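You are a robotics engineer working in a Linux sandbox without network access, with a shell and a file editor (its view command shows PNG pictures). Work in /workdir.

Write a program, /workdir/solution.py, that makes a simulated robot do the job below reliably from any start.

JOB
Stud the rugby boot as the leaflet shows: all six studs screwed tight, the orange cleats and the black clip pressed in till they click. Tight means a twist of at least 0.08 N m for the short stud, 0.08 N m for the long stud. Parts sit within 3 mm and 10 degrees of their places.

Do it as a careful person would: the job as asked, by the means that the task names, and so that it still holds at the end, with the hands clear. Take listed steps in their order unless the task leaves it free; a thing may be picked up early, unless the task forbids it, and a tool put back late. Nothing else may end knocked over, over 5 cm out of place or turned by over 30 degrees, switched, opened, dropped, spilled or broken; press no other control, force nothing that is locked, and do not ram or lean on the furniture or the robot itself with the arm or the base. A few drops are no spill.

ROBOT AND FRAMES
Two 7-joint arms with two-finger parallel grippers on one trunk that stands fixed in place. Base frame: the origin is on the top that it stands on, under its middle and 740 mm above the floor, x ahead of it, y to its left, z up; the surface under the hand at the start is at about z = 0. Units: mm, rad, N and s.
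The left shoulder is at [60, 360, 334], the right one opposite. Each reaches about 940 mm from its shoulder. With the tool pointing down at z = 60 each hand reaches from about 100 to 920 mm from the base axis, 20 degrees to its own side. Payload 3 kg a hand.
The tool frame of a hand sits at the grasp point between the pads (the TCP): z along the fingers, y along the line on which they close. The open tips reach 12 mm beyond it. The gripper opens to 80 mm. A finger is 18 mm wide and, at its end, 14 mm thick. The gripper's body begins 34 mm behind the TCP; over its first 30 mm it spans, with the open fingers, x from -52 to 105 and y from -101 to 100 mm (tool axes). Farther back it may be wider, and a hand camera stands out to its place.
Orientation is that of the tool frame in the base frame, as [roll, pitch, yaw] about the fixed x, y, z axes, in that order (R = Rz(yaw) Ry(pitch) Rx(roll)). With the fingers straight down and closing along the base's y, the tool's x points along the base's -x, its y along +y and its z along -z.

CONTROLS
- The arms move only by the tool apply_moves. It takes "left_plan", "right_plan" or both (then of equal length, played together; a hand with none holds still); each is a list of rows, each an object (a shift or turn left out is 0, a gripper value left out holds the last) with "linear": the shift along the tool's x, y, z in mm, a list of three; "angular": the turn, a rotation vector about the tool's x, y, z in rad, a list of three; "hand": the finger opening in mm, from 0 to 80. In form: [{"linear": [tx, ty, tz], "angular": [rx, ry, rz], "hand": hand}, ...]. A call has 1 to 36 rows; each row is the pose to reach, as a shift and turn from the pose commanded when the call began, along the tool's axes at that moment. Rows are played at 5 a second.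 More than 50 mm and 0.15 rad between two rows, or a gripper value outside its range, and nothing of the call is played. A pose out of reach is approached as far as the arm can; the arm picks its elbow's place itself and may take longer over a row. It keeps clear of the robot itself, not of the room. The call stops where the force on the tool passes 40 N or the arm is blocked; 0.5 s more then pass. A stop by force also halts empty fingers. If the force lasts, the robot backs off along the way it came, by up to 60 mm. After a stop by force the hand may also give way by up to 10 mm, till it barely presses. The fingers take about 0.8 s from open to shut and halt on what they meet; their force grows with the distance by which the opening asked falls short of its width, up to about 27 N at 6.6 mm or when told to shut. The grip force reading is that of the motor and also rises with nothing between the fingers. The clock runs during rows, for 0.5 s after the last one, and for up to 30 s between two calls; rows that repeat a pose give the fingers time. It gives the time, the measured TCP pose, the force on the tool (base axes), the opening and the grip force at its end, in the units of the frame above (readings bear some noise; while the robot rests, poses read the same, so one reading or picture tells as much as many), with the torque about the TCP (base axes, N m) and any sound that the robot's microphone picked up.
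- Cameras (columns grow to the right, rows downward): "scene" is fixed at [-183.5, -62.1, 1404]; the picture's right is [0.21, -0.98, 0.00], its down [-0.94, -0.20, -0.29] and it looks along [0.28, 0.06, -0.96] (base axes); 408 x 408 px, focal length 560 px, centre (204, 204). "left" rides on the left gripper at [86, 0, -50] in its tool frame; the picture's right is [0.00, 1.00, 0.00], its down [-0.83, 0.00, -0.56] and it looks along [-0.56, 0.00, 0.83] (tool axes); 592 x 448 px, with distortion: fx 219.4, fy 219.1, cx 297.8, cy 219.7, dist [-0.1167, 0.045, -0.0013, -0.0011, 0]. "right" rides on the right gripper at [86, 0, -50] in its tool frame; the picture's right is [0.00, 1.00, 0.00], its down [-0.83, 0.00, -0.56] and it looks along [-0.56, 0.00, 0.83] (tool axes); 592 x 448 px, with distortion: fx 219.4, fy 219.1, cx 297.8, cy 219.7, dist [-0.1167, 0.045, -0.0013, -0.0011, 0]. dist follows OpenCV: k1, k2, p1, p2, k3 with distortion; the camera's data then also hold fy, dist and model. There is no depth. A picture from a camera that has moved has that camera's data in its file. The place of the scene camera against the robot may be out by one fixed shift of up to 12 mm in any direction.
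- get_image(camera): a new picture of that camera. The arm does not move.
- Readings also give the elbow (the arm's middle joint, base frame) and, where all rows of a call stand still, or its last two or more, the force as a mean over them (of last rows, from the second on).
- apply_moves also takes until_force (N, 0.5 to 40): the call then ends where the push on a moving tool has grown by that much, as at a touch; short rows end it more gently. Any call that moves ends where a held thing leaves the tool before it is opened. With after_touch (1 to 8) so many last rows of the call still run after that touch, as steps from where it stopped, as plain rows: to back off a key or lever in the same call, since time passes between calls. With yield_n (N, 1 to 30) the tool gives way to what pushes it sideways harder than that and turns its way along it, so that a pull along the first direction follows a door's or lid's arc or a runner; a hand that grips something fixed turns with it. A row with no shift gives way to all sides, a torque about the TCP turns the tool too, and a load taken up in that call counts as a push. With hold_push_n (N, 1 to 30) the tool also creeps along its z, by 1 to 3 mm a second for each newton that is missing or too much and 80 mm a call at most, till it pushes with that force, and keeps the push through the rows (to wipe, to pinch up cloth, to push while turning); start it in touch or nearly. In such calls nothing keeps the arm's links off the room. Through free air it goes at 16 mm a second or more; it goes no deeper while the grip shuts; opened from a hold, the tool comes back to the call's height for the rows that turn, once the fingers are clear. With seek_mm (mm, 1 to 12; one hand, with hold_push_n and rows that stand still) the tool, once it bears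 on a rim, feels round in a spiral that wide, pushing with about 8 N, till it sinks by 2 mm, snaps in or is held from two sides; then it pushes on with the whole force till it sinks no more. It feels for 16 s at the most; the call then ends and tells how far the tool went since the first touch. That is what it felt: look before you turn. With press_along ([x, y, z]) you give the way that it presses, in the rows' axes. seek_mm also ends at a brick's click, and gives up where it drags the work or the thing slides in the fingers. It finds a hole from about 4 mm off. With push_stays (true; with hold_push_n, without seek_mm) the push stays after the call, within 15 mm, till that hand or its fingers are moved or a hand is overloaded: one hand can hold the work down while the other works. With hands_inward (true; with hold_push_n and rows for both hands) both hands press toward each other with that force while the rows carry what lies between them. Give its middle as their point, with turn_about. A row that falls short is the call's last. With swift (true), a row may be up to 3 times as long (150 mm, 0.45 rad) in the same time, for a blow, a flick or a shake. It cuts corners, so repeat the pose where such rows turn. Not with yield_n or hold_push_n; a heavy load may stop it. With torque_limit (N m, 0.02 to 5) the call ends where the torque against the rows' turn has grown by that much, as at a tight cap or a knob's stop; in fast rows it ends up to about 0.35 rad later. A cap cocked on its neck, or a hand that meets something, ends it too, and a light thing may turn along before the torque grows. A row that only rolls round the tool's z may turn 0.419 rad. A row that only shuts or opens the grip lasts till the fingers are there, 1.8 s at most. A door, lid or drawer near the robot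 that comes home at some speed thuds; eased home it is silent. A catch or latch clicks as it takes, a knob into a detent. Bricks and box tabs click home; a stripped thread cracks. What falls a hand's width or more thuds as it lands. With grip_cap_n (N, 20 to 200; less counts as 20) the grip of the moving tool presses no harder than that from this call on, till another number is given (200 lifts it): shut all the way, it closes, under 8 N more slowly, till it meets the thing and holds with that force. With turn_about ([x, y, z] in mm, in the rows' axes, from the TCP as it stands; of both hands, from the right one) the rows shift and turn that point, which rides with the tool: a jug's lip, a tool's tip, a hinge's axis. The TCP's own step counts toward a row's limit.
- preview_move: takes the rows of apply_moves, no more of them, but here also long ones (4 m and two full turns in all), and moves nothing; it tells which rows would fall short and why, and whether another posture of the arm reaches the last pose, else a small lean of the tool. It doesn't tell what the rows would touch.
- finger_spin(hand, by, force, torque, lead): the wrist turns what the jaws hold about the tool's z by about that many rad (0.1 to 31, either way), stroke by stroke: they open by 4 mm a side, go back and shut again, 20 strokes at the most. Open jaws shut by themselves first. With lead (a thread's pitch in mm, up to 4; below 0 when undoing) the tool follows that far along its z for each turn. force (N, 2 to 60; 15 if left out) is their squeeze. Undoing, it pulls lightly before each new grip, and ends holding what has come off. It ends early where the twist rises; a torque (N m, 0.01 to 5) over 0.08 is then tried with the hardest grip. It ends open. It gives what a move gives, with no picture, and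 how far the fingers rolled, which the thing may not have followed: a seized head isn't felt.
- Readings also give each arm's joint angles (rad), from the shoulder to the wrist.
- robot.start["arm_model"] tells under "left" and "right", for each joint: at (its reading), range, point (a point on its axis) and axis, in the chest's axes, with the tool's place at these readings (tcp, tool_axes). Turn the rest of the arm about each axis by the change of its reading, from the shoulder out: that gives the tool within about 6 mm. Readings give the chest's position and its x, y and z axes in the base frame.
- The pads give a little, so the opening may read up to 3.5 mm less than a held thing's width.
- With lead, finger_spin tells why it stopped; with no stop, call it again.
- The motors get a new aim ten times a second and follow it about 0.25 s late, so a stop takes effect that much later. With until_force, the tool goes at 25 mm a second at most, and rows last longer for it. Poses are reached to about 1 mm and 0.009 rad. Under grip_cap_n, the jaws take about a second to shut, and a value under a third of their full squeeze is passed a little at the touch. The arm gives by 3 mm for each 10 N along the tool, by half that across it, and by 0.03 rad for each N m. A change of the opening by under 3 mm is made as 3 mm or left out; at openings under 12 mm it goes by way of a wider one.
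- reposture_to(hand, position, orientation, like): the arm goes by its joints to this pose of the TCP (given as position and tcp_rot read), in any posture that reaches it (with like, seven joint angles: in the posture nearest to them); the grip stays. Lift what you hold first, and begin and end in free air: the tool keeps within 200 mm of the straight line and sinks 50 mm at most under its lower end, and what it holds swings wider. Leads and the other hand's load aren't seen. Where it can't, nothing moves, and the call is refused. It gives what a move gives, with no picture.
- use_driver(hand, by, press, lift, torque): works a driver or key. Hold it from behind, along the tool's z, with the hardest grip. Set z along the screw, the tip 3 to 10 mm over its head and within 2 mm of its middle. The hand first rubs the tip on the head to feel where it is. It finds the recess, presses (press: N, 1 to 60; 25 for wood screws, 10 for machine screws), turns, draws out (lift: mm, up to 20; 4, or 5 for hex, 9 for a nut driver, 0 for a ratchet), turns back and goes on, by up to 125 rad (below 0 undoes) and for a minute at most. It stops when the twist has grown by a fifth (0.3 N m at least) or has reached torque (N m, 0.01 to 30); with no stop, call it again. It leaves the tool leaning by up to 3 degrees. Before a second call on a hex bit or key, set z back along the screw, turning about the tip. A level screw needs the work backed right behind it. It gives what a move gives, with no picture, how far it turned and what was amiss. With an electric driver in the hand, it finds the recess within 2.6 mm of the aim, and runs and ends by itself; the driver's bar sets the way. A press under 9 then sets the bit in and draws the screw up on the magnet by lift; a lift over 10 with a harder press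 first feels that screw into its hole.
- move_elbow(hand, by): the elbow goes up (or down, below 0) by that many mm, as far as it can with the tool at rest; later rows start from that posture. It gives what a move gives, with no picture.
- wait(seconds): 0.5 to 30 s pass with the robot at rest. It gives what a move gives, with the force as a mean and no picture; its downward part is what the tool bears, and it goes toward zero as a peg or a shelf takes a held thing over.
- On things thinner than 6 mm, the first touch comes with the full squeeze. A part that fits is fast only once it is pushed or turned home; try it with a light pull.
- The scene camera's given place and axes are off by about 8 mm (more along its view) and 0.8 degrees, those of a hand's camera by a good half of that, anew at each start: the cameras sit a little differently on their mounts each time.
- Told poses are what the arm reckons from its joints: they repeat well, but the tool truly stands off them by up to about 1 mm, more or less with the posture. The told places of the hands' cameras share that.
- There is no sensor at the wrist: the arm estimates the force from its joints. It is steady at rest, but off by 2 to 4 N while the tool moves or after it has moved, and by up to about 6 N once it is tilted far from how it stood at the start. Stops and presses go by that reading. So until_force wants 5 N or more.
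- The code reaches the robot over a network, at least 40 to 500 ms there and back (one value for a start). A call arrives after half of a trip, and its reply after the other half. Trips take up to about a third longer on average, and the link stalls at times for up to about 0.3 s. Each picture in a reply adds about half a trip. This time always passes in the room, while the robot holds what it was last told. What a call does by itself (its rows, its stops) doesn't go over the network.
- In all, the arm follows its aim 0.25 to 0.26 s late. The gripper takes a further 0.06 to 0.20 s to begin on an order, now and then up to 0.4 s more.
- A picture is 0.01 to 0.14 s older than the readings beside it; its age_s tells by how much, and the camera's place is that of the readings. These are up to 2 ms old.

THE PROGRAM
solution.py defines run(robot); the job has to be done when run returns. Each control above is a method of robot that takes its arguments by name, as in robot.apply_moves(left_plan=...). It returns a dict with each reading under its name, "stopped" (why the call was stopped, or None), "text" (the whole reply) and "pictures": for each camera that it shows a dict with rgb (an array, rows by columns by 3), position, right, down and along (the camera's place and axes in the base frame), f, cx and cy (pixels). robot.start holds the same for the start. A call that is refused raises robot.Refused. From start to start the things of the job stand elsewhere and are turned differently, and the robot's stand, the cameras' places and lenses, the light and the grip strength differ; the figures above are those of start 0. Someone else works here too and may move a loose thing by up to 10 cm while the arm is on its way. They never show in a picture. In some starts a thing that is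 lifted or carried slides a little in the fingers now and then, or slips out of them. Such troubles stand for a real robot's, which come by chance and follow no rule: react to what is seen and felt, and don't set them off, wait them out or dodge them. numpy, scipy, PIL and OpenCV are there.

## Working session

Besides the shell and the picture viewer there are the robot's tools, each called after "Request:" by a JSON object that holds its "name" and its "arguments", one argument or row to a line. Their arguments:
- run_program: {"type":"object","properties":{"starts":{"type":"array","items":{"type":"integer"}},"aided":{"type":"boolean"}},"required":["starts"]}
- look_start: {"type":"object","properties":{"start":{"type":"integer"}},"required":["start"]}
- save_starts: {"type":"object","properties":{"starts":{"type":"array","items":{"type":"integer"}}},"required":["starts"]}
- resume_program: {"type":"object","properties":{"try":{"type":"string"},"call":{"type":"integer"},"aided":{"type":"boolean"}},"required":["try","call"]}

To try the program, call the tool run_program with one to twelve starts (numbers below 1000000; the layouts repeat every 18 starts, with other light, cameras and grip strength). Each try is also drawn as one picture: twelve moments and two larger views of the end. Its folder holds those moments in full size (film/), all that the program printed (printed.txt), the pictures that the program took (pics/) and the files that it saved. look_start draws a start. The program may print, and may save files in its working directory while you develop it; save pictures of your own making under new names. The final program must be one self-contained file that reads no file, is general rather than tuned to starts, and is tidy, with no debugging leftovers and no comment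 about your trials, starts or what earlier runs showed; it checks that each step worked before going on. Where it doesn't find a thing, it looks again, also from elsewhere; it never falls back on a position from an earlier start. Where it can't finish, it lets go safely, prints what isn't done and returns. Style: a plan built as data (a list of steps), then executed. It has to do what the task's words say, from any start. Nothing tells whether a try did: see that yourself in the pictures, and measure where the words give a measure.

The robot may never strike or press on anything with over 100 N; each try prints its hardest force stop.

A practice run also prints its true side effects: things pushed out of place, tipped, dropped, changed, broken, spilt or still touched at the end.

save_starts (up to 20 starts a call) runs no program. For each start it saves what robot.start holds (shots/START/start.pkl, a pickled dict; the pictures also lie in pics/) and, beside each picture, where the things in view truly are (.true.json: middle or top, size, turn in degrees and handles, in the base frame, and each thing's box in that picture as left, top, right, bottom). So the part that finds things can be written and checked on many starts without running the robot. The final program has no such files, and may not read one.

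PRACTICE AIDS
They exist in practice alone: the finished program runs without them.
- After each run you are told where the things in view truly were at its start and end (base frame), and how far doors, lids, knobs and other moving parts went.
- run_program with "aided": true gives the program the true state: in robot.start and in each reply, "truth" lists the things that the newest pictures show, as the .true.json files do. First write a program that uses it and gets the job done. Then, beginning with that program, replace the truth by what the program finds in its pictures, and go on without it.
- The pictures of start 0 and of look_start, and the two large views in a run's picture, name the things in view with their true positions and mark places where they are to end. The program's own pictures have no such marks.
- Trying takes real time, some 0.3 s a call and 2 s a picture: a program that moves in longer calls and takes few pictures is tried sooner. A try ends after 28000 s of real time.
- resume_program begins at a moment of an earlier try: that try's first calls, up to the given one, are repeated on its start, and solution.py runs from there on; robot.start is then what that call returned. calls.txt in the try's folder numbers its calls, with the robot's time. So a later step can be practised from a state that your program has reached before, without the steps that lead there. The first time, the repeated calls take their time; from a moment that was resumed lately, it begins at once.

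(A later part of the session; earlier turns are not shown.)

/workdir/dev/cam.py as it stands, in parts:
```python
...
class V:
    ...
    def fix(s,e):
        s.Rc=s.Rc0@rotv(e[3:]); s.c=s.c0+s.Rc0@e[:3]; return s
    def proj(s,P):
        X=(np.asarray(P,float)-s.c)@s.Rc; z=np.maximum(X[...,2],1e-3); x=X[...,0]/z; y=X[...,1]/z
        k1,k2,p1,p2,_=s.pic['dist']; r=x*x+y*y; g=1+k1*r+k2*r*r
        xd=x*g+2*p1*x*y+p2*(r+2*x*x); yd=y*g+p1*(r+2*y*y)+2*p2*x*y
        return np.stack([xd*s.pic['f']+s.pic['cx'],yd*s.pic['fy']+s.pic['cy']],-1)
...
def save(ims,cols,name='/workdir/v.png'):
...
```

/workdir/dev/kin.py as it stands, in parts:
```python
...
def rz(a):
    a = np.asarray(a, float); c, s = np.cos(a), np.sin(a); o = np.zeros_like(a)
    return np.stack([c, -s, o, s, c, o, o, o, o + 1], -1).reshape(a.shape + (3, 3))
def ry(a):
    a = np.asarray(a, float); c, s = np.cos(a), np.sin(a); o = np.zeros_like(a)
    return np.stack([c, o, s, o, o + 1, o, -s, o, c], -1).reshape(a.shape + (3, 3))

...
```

```bash
cd /workdir; d=$(ls -d runs/*|tail -1); echo $d; cat $d/printed.txt | cut -c1-220
```

```text
runs/006_start4
[330. -50. 200.] 9 0 err [-0.3  0.4 -0.3] [-0.09 -0.11 -0.02] q [ 0.38 -0.21  0.5   2.67  0.16  0.67  0.74] 2.5 [0.6, -2.8, 0.9] None
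[330. -50. 200.] 1 0 err [ 0.1  0.3 -0.1] [-0.02  0.   -0.02] q [ 0.38 -0.21  0.5   2.67  0.16  0.67  0.74] 3.4 [0.5, -2.8, 0.9] None
[330. -50. 200.] 1 0 err [ 0.1  0.2 -0.1] [-0.02 -0.    0.09] q [ 0.38 -0.21  0.5   2.67  0.16  0.67  0.74] 4.2 [0.6, -2.8, 1.0] None
[330. -50. 200.] 1 0 err [ 0.1  0.2 -0.1] [-0.02 -0.    0.09] q [ 0.38 -0.21  0.5   2.67  0.16  0.67  0.74] 5.1 [0.6, -2.8, 0.9] None
wait [ 0.1  0.2 -0.1]
[330.3 -50.  200. ] 1 0 err [-0.2  0.3 -0.1] [-0.02 -0.    0.09] q [ 0.38 -0.21  0.5   2.67  0.16  0.67  0.74] 8.6 [0.6, -2.7, 1.0] None
[330.6 -50.  200. ] 1 0 err [ 0.4  0.6 -0.1] [-0.02  0.   -0.02] q [ 0.38 -0.21  0.5   2.66  0.16  0.67  0.74] 9.6 [0.1, -2.4, 1.2] None
[331. -50. 200.] 1 0 err [-0.1  0.6 -0.1] [-0.02 -0.    0.09] q [ 0.38 -0.21  0.5   2.66  0.16  0.67  0.74] 10.4 [0.0, -2.3, 1.3] None
[331.  -49.5 200. ] 1 0 err [-0.1  0.1 -0.1] [-0.02 -0.    0.09] q [ 0.38 -0.21  0.5   2.66  0.16  0.67  0.74] 11.3 [-0.1, -2.4, 1.3] None
[331. -49. 200.] 1 0 err [-0.1 -0.4 -0.1] [-0.02 -0.    0.09] q [ 0.38 -0.21  0.5   2.66  0.16  0.67  0.74] 12.2 [0.2, -2.4, 1.2] None
[331.  -49.  200.5] 1 0 err [ 0.6 -0.2  0.1] [-0.02  0.   -0.02] q [ 0.38 -0.21  0.5   2.66  0.16  0.67  0.74] 13.0 [-0.3, -2.3, 1.3] None
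[331. -49. 201.] 1 0 err [0.3 0.1 0.4] [-0.02  0.   -0.02] q [ 0.38 -0.21  0.5   2.66  0.16  0.67  0.74] 13.8 [-0.5, -2.8, 0.5] None
[330. -50. 200.] 1 0 err [0.3 0.7 0.4] [-0.02 -0.    0.09] q [ 0.38 -0.21  0.5   2.66  0.16  0.67  0.74] 14.7 [0.4, -1.0, 1.9] None
[333. -50. 200.] 1 0 err [-0.1  0.2  0.4] [-0.02  0.   -0.02] q [ 0.37 -0.2   0.49  2.66  0.15  0.67  0.73] 15.5 [-1.3, -0.3, 1.3] None
[330. -50. 200.] 1 0 err [0.5 0.3 0.6] [-0.02 -0.    0.09] q [ 0.38 -0.21  0.5   2.66  0.16  0.67  0.73] 16.4 [-0.4, 0.8, 0.6] None
[330. -50. 190.] 1 0 err [0.1 0.  0.3] [-0.02  0.   -0.02] q [ 0.37 -0.18  0.5   2.67  0.15  0.64  0.74] 17.2 [-0.8, 1.1, 1.5] None
[330. -50. 200.] 1 0 err [-0.3  0.1  0.3] [-0.02 -0.    0.09] q [ 0.38 -0.21  0.5   2.67  0.16  0.67  0.74] 18.1 [-0.2, 1.7, -0.3] None
[330. -50. 190.] 1 0 err [0.1 0.4 0.2] [-0.02  0.   -0.02] q [ 0.37 -0.18  0.5   2.67  0.15  0.64  0.75] 18.9 [0.0, -0.1, 2.9] None
[330. -50. 200.] 3 2 err [ 0.2  0.3 -0.1] [-0.02 -0.    0.09] q [ 0.38 -0.21  0.5   2.67  0.16  0.67  0.74] 20.5 [0.5, 0.4, 1.1] None
[330. -50. 190.] 3 2 err [0.  0.7 0.2] [-0.02  0.   -0.02] q [ 0.37 -0.18  0.5   2.67  0.15  0.63  0.75] 22.2 [0.8, 0.1, 2.3] None
[330. -50. 200.] 3 2 err [-0.1  0.4  0.1] [-0.02 -0.    0.09] q [ 0.38 -0.21  0.5   2.67  0.16  0.67  0.74] 23.9 [-0.3, 0.2, -1.3] None
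[330. -50. 190.] 3 2 err [-0.2  0.5  0.1] [-0.02  0.   -0.02] q [ 0.37 -0.18  0.5   2.67  0.15  0.63  0.75] 25.6 [0.3, 0.3, 1.0] None
[330. -50. 200.] 11 1 err [-0.4  0.3  0.2] [0.01 0.21 0.15] q [ 0.55 -0.2   0.32  2.67  0.1   0.67 -0.72] 28.6 [-0.1, -0.4, -0.5] None
[330. -50. 200.] 11 1 err [ 0.  -0.2 -0.4] [-0.11 -0.1   0.09] q [ 0.7  -0.19  0.16  2.67  0.04  0.66 -2.18] 31.6 [-0.6, -1.0, 0.5] None
[330. -50. 200.] 11 1 err [ 0.2  0.4 -0.1] [-0.13 -0.2  -0.14] q [ 0.54 -0.19  0.33  2.67  0.09  0.66 -0.71] 34.7 [-0.1, -0.5, 1.1] None
[330. -50. 200.] 11 1 err [-0.1  0.1  0.2] [-0.09 -0.23 -0.02] q [ 0.37 -0.21  0.5   2.67  0.16  0.67  0.74] 37.7 [-0.3, 0.5, 2.0] None
[330. -50. 200.] 5 1 err [0.5 0.2 0.6] [ 0.08  0.08 -0.15] q [ 0.3  -0.22  0.58  2.66  0.2   0.67  1.31] 39.6 [1.1, -0.4, 2.5] None
[450 100 250] 5 1 err [0.3 0.3 0.4] [0.09 0.   0.03] q [ 0.31  0.29  0.59  1.96 -0.2   0.95  1.  ] 41.5 [-1.0, -0.4, 0.1] None
[250 250 250] 6 1 err [ 0.  -0.1  0.2] [ 0.09 -0.   -0.09] q [ 0.69  0.43  0.65  1.8  -0.3   1.01  1.46] 43.5 [-0.7, 0.5, 1.9] None
[200   0 250] 6 1 err [0.1 0.4 0.1] [ 0.09 -0.11 -0.21] q [ 0.61 -0.45  0.6   2.69  0.33  0.86  0.95] 45.6 [0.3, -0.3, 0.0] None
[ 450 -300  250] 9 1 err [0.3 0.  0.2] [ 0.09 -0.   -0.09] q [ 0.16 -0.35 -0.01  2.67 -0.    0.82  0.15] 48.2 [-0.5, 0.0, 1.0] None
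[330 -50 200] 7 1 err [0.2 0.7 0.1] [-0.02 -0.11 -0.21] q [ 0.44 -0.2   0.43  2.67  0.14  0.67  0.76] 50.5 [0.1, -1.2, 1.6] None
[330   0 280] 12 1 err [ 0.3 -0.1  0.4] [ 0.29 -0.09 -0.14] q [ 0.64 -0.24  0.28  2.47  0.09  0.9  -0.71] 53.7 [0.2, 0.4, 0.0] None
[330   0 280] 6 1 err [0.  0.2 0.7] [-0.11  0.06  0.1 ] q [ 1.06 -0.36 -0.15  2.73  1.28  0.42 -1.8 ] 55.8 [0.3, 1.6, 0.4] None
[330   0 280] 3 1 err [0.6 0.1 0.4] [ 0.11 -0.07 -0.04] q [ 1.08 -0.34 -0.34  2.76  1.89  0.73 -2.48] 57.3 [2.3, 3.3, 4.0] None
[330   0 280] 9 1 err [0.4 0.3 0.2] [0.   0.02 0.03] q [ 0.66 -0.23  0.27  2.46  0.08  0.9  -0.7 ] 59.9 [0.5, 0.8, 0.7] None
[330   0 280] 12 1 err [0.4 0.3 0. ] [-0.09 -0.11 -0.03] q [ 0.47 -0.25  0.45  2.46  0.13  0.91  0.83] 63.1 [-0.5, -0.1, 0.6] None
[330   0 280] 4 1 err [ 0.4 -0.   0.8] [ 0.08 -0.29  0.28] q [ 0.45 -0.03  0.34  2.22  0.36  1.33  0.62] 64.8 [-0.3, 0.1, 0.2] None
[330   0 280] 4 1 err [0.  0.6 0.4] [ 0.03 -0.17 -0.21] q [ 0.48 -0.25  0.44  2.46  0.13  0.91  0.83] 66.5 [-0.5, -1.5, 0.7] None
40 40.0 0.1 1.2000000000000028
20 20.0 0.1 1.0999999999999943
17 16.9 0.2 1.2999999999999972
14 14.1 0.1 1.3000000000000114
11 11.0 0.1 1.3999999999999915
9 9.0 0.1 1.4000000000000057
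8 9.0 0.0 0.7999999999999972
6 6.2 0.1 1.4000000000000057
12 12.1 0.0 1.0999999999999943
3 2.2 0.1 1.0
0 0.0 21.2 1.4000000000000057
10 9.9 0.1 1.0
```

```bash
cd /workdir/dev; cat >> cam.py <<'EOF'
class J(V):
    """view from png+json"""
    def __init__(s,f):
        p=json.load(open(f[:-4]+'.json')); p.setdefault('dist',[0]*5); p.setdefault('fy',p['f']); s.pic=p
        s.rgb=cv2.imread(f)[...,::-1].copy()
        s.Rc0=np.stack([p['right'],p['down'],p['along']],1); u,_,vt=np.linalg.svd(s.Rc0); s.Rc0=u@vt
        s.c0=np.array(p['position']); s.fix(np.zeros(6))
def wire(v,im,c,half,R=np.eye(3),sc=1,col=(255,0,255)):
    for ax in range(3):
        for a in (-1,1):
            for b_ in (-1,1):
                t=np.linspace(-1,1,12); P=np.zeros((12,3)); P[:,ax]=t; P[:,(ax+1)%3]=a; P[:,(ax+2)%3]=b_
                W=np.array(c)+(P*half)@R.T
                if (((W-v.c)@v.Rc)[:,2]<10).any(): continue
                uv=(v.proj(W)+0.5)*sc-0.5
                cv2.polylines(im,[np.clip(uv*8,-3e4,3e4).astype(np.int32)],False,col,1,cv2.LINE_AA,3)
def up(v,sc): return cv2.resize(v.rgb,None,fx=sc,fy=sc,interpolation=cv2.INTER_CUBIC)
EOF
python3 -c "
from cam import *
ims=[]
for s,B,L in ((3,(356,50),(623,50)),(2,(356,-50),(623,-50)),(16,(356,50),(616,51))):
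    v=J(f'../shots/{s}/pics/000_scene.png'); im=up(v,2); B=np.array([*B,0.]);L=np.array([*L,0.])
    wire(v,im,B+[0,-10,6],[48,120,6],sc=2); wire(v,im,B+[0,0,79],[43.5,122.5,47.5],sc=2,col=(0,255,0))
    wire(v,im,L+[-30,0,132],[1,210,148.5],ry(np.radians(27)),sc=2)
    wire(v,im,[0,0,30],[50,50,30],sc=2); wire(v,im,[0,0,90],[80,25,12],sc=2); wire(v,im,[-20,0,400],[20,20,300],sc=2,col=(0,255,255))
    ims.append(im)
v=J('../runs/002_start0/pics/013_right.png').fix(np.load('e0r.npy'));im=up(v,1.4); B=np.array([256,-50,0.]);wire(v,im,B+[0,-10,6],[48,120,6],sc=1.4);wire(v,im,[521-30,-29,132],[1,210,148.5],rz(-0.017)@ry(np.radians(27)),sc=1.4);ims.append(im)
save(ims,2)
"
```

```text
(no output)
```

View /workdir/v.png

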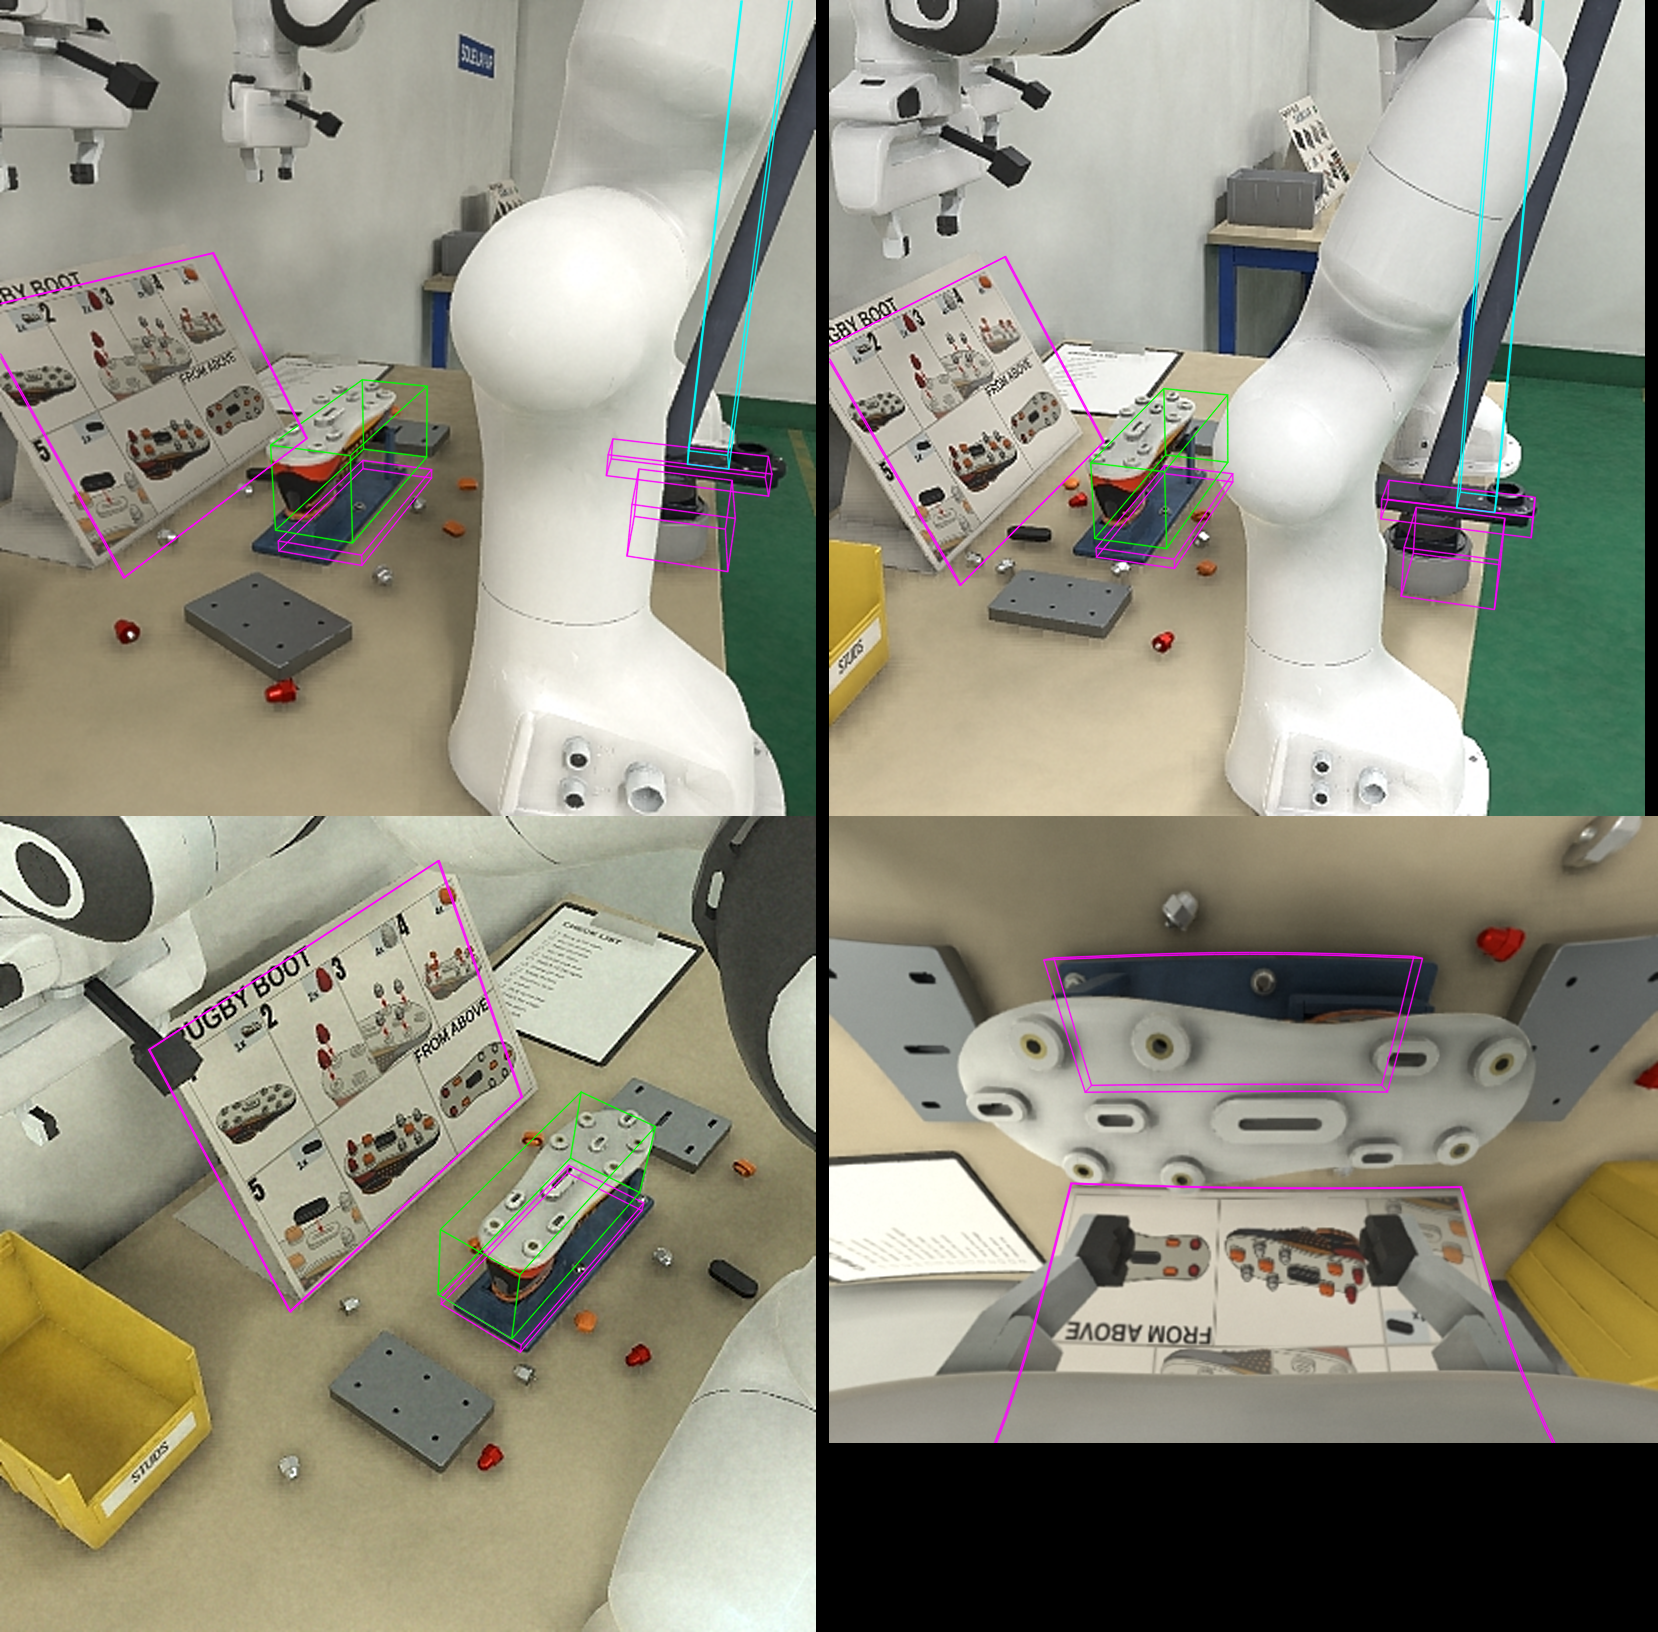

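```bash
mkdir -p /workdir/dev/src && cd /workdir/dev/src && cat > 00_head.py <<'EOF'
"""Stud the rugby boot: two long studs, four short studs, four cleats, then the clip.

Studs and cleats lie on their sides. One hand pinches a part at its foot, the other takes it over
along its axis and fits it from above. Units are mm, rad and N, in the robot's base frame.
"""
from dataclasses import dataclass, field

import cv2
import numpy as np
from scipy import ndimage
from scipy.optimize import least_squares, minimize
from scipy.spatial.transform import Rotation

SIDES = ("left", "right")
UP = np.array([0.0, 0.0, 1.0])


class Trouble(Exception):
    """A step did not work; the message says what was seen or felt."""

EOF
cat > 10_geom.py <<'EOF'

# ---------------------------------------------------------------- geometry

def vec(*values):
    return np.array(values, float)


def norm(v):
    return np.linalg.norm(v, axis=-1)


def unit(v):
    return v / norm(v)[..., None]


def wrap(angle, middle=0.0):
    return (angle - middle + np.pi) % (2 * np.pi) - np.pi + middle


def turn(axis, angle):
    """Rotation matrices about the x (0), y (1) or z (2) axis."""
    angle = np.asarray(angle, float)
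    i, j = (axis + 1) % 3, (axis + 2) % 3
    R = np.zeros(angle.shape + (3, 3))
    R[..., axis, axis] = 1
    R[..., i, i] = R[..., j, j] = np.cos(angle)
    R[..., j, i] = np.sin(angle)
    R[..., i, j] = -R[..., j, i]
    return R


def exp_rot(w):
    w = np.asarray(w, float)
    return Rotation.from_rotvec(w.reshape(-1, 3)).as_matrix().reshape(w.shape + (3,))


def log_rot(R):
    return Rotation.from_matrix(R.reshape(-1, 3, 3)).as_rotvec().reshape(R.shape[:-1])


def inv(R):
    return np.swapaxes(R, -1, -2)


def apply(R, v):
    return (R @ np.asarray(v, float)[..., None])[..., 0]


def frame(z, x):
    """The axes whose z is given and whose x lies nearest to the given one."""
    z = unit(np.asarray(z, float))
    x = unit(x - z * np.dot(x, z))
    return np.stack([x, np.cross(z, x), z], 1)


def tool(yaw, pitch=0.0, roll=0.0):
    """Fingers down; at yaw 0 they close along y and the camera is on the robot's side."""
    return turn(2, yaw) @ turn(1, np.pi) @ turn(1, pitch) @ turn(0, roll)


def heading(v):
    return np.arctan2(v[..., 1], v[..., 0])


def box(centre, half, R=np.eye(3)):
    """A box as five rows: its three axes (as columns), its centre and its half sizes."""
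    centre = np.asarray(centre, float)
    out = np.empty(np.broadcast_shapes(centre.shape[:-1], R.shape[:-2]) + (5, 3))
    out[..., :3, :], out[..., 3, :], out[..., 4, :] = R, centre, half
    return out


def span(x, y, z, R=np.eye(3)):
    """A box from its ranges along three axes."""
    lo, hi = np.transpose([x, y, z]).astype(float)
    return box((lo + hi) / 2, (hi - lo) / 2, R)


def placed(boxes, p, R):
    """Boxes (k, 5, 3) of a body, put at the poses p (..., 3), R (..., 3, 3)."""
    R = R[..., None, :, :]
    return box(p[..., None, :] + apply(R, boxes[:, 3]), boxes[:, 4], R @ boxes[:, :3])


def box_gaps(a, b, reach=40.0):
    """Least gap, up to reach, from each box of a (..., 5, 3) to the boxes b (k, 5, 3)."""
    shape, a = a.shape[:-2], a.reshape(-1, 5, 3)
    gaps = np.full(len(a), reach)
    local = np.einsum("kji,nkj->nki", b[:, :3], a[:, None, 3] - b[:, 3])
    i, k = np.nonzero(norm(np.maximum(np.abs(local) - b[:, 4], 0)) < norm(a[:, 4])[:, None] + reach)
    C, t, ha, hb = inv(b[k, :3]) @ a[i, :3], local[i, k], a[i, 4], b[k, 4]
    best = np.maximum((np.abs(t) - hb - apply(np.abs(C), ha)).max(1, initial=-np.inf),
                      (np.abs(apply(inv(C), t)) - ha - apply(np.abs(inv(C)), hb)).max(1, initial=-np.inf))
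    near = best < reach
    i, C, t, ha, hb, best = (v[near] for v in (i, C, t, ha, hb, best))
    axes = np.cross(np.eye(3)[None, :, None], inv(C)[:, None]).reshape(-1, 9, 3)
    apart = np.abs(apply(axes, t)) - apply(np.abs(axes), hb) - apply(np.abs(axes @ C), ha)
    apart = np.where(norm(axes) > 0.05, apart / np.maximum(norm(axes), 0.05), -np.inf)
    np.minimum.at(gaps, i, np.maximum(best, apart.max(1)))
    return gaps.reshape(shape)

EOF
cat > 20_kin.py <<'EOF'

# ---------------------------------------------------------------- the robot's body

SHOULDER = {"left": vec(60, 360, 334), "right": vec(60, -360, 334)}
MIRROR = {"left": -1.0, "right": 1.0}
JOINT_LOW = vec(-2.862, -1.728, -2.862, 0.105, -2.862, -0.576, -3.648)
JOINT_HIGH = vec(2.862, 1.728, 2.862, 3.037, 2.862, 3.124, 2.077)
REST_JOINTS = vec(-0.35, -0.4, 0.0, 2.5, 0.0, 1.042, -0.75)
TIP = 12.0
HAND_BODY = np.array([
    span((-24, 24), (-101, 101), (-60, -34)), span((-32, 32), (-103, 103), (-100, -52)),
    span((-52, -25), (-19, 19), (-78, -39)), box((91, 0, -57), (13, 14, 14), turn(1, -0.6)),
    box((58, 0, -76), (36, 5, 5), turn(1, -0.5)), span((-45, 45), (-45, 45), (-160, -100)),
    box((40, 40, -118), (40, 24, 20), turn(2, np.pi / 4))])
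TRUNK = np.array([
    span((-52, 52), (-52, 52), (0, 70)), span((-100, 66), (-25, 25), (70, 108)),
    box((-50, 0, 400), (20, 20, 310), turn(1, -0.22)),
    span((-95, 135), (262, 458), (0, 140)), span((-95, 135), (-458, -262), (0, 140)),
    span((-2, 122), (298, 422), (140, 400)), span((-2, 122), (-422, -298), (140, 400))])


def finger_boxes(opening):
    """The two finger ends, then the two finger roots, in the tool frame."""
    return np.array([box((0, s * (opening / 2 + y), z), half) for y, z, half in
                     ((7.2, 2.5, (8.8, 7.2, 9.5)), (15, -21, (10.5, 11.5, 14))) for s in (1, -1)])


def chain(side, q):
    """Origin and axes of each link, and the TCP, for joint angles q (..., 7)."""
    s = MIRROR[side]
    R = [turn(2, s * q[..., 0])]
    for i in range(1, 7):
        R.append(R[-1] @ (turn(1, q[..., i]) if i % 2 else turn(2, s * q[..., i])))
    shoulder = np.broadcast_to(SHOULDER[side], q.shape[:-1] + (3,))
    elbow = shoulder + R[2] @ vec(82.5, 0, 316)
    wrist = elbow + R[3] @ vec(-82.5, 0, 384)
    tcp = wrist + R[5] @ vec(-88, 0, 207)
    return [shoulder] * 3 + [elbow, wrist, wrist, tcp], R


def link_boxes(side, q):
    """Boxes round the upper arm, the elbow, the forearm and the wrist."""
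    at, R = chain(side, q)
    parts = ((2, (0, 0, 200), (58, 58, 120)), (3, (0, 0, 0), (60, 112, 60)),
             (3, (-82.5, 0, 140), (58, 58, 110)), (4, (0, 0, -70), (56, 56, 120)),
             (4, (0, 85 * MIRROR[side], -70), (48, 45, 120)), (4, (0, -85 * MIRROR[side], 0), (1, 1, 1)),
             (5, (-42, 0, -5), (92, 52, 56)))
    return np.stack([box(at[i] + R[i] @ vec(*c), half, R[i]) for i, c, half in parts], -3)


def track(side, q, p, R):
    """Follow tool paths p (n, m, 3), R (n, m, 3, 3) from joints q with least joint motion.

    Gives the joints along each path and the room left to the joint limits (below 0 if it fails).
    """
    q = np.array(np.broadcast_to(q, (len(p), 7)))
    joints, room = [], np.full(len(p), np.inf)
    for k in range(p.shape[1]):
        for _ in range(3):
            at, axes = chain(side, q)
            spin = np.stack([A[..., 1] if i % 2 else MIRROR[side] * A[..., 2] for i, A in enumerate(axes)], 1)
            J = np.concatenate([np.cross(spin, at[6][:, None] - np.stack(at, 1)) / 300, spin], 2)
            skew = R[:, k] @ inv(axes[6])
            twist = (skew - inv(skew))[:, (2, 0, 1), (1, 2, 0)] / 2
            error = np.concatenate([(p[:, k] - at[6]) / 300, twist], 1)
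            q = q + np.clip(J @ np.linalg.solve(inv(J) @ J + 1e-4 * np.eye(6), error[..., None]), -0.6, 0.6)[..., 0]
        joints.append(q)
        limits = np.minimum(q - JOINT_LOW, JOINT_HIGH - q).min(1)
        room = np.minimum(room, np.where((norm(error) < 0.02) & (q[:, 3] > 0.75), limits, -1.0))
    return np.stack(joints, 1), room


def straight(p0, R0, p1, R1, u):
    """Poses at the fractions u of a straight move."""
    p = p0[..., None, :] + u[:, None] * (p1 - p0)[..., None, :]
    return p, R0[..., None, :, :] @ exp_rot(u[:, None] * log_rot(inv(R0) @ R1)[..., None, :])


def swing(side, p0, R0, p1, R1, u):
    """Poses at the fractions u of a move round the arm's base that stays in the wrist's range."""
    def polar(p, R):
        d = p - SHOULDER[side]
        local = turn(2, -heading(d)) @ R
        lean = np.cross(-UP, local[..., 2])
        lean = lean / np.sinc(np.arccos(np.clip(-local[..., 2, 2], -1, 1)) / np.pi)[..., None]
        yaw = wrap(heading(-(exp_rot(-lean) @ local)[..., 0]), MIRROR[side] * np.pi / 4)
        return np.stack([norm(d[..., :2]), heading(d), d[..., 2], yaw, lean[..., 0], lean[..., 1]], -1)

    a, b = polar(p0, R0)[..., None, :], polar(p1, R1)[..., None, :]
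    r, bearing, z, yaw, lx, ly = np.moveaxis(a + u[:, None] * (b - a), -1, 0)
    p = SHOULDER[side] + np.stack([r * np.cos(bearing), r * np.sin(bearing), z], -1)
    return p, turn(2, bearing) @ exp_rot(np.stack([lx, ly, 0 * lx], -1)) @ tool(yaw)

EOF
cd /workdir/dev; cat > build.sh <<'EOF'
#!/bin/bash
# build.sh [experiment.py]
cd /workdir/dev; cat src/*.py > sol.py
if [ -n "$1" ]; then cat sol.py dbg.py $1 > ../solution.py; else cp sol.py ../solution.py; fi
EOF
chmod +x build.sh; touch dbg.py; ./build.sh; python3 -c "
from sol import *
import time
np.set_printoptions(precision=2,suppress=True,linewidth=170)
for s in SIDES:
    at,R=chain(s,REST_JOINTS); print(at[6],R[6],at[3])
q=vec(0.487, -0.353, -0.031, 2.361, -0.012, 1.131, 0.463)
at,R=chain('right',q);p0,R0=at[6],R[6]
u=np.linspace(0,1,13)[1:]
for p1,R1 in [(vec(330,-50,200),tool(0)),(vec(330,-50,200),tool(1.5)),(vec(330,-50,200),tool(3)),(vec(330,-50,200),tool(1.5)),(vec(330,-50,200),tool(0)),(vec(330,-50,200),tool(-.6)),(vec(450,100,250),tool(0)),(vec(250,250,250),tool(0)),(vec(200,0,250),tool(0)),(vec(450,-300,250),tool(0)),(vec(330,-50,200),tool(0)),(vec(330,0,280),tool(1.57)),(vec(330,0,280),tool(1.57,-.78)),(vec(330,0,280),tool(1.57,-1.2))]:
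    p,R=straight(p0,R0,p1,R1,u); t=time.time(); Q,room=track('right',q,p[None],R[None]); q=Q[0,-1]; print(q,room,round(time.time()-t,3)); 
    ps,Rs=swing('right',p0,R0,p1,R1,u); assert np.allclose(ps[-1],p1) and np.allclose(Rs[-1],R1,atol=1e-6)
    p0,R0=p1,R1
"
python3 - <<'EOF'
import sys; sys.path.insert(0,'/workdir/dev')
import cam, sol, pickle, numpy as np
ims=[]
for s in (0,3,14,17,8,13):
    v=cam.J(f'/workdir/shots/{s}/pics/000_scene.png'); im=cam.up(v,1.5); d=pickle.load(open(f'/workdir/shots/{s}/start.pkl','rb'))
    for h in sol.SIDES:
        q=np.array(d[h+'_joint angles']); at,R=sol.chain(h,q)
        for b in list(sol.link_boxes(h,q))+list(sol.placed(np.vstack([sol.HAND_BODY,sol.finger_boxes(80)]),at[6],R[6])): cam.wire(v,im,b[3],b[4],b[:3],sc=1.5)
    for b in sol.TRUNK: cam.wire(v,im,b[3],b[4],b[:3],sc=1.5,col=(0,255,255))
    ims.append(im)
cam.save(ims,3)
EOF
```

```text
[448.87 501.95 327.5 ] [[-0.92  0.39 -0.  ]
 [ 0.39  0.92 -0.  ]
 [ 0.   -0.   -1.  ]] [ 15.78 343.86 657.18]
[ 448.87 -501.95  327.5 ] [[-0.92 -0.39 -0.  ]
 [-0.39  0.92  0.  ]
 [ 0.    0.   -1.  ]] [  15.78 -343.86  657.18]
[ 0.65 -0.19  0.22  2.67  0.07  0.66  0.81] [0.37] 0.006
[ 0.8  -0.19  0.05  2.67  0.02  0.66 -0.66] [0.37] 0.006
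[ 0.96 -0.19 -0.11  2.67 -0.03  0.66 -2.12] [0.37] 0.007
[ 0.8  -0.19  0.05  2.67  0.02  0.66 -0.66] [0.37] 0.005
[ 0.65 -0.19  0.22  2.67  0.07  0.66  0.81] [0.37] 0.005
[ 0.58 -0.19  0.28  2.67  0.09  0.66  1.39] [0.37] 0.005
[ 0.59  0.26  0.29  1.96 -0.09  0.93  0.93] [0.42] 0.006
[ 0.9   0.38  0.41  1.81 -0.18  0.99  1.38] [0.69] 0.005
[ 0.84 -0.4   0.37  2.69  0.19  0.83  1.05] [0.35] 0.005
[ 0.4  -0.36 -0.25  2.67 -0.12  0.82  0.24] [0.2] 0.005
[ 0.7  -0.19  0.16  2.67  0.05  0.66  0.82] [0.29] 0.005
[ 0.9  -0.23  0.03  2.47  0.01  0.9  -0.65] [0.38] 0.007
[ 1.42 -0.41 -0.5   2.75  1.14  0.29 -1.71] [0.29] 0.008
[ 1.57 -0.46 -0.8   2.74  1.86  0.53 -2.56] [0.29] 0.005
```

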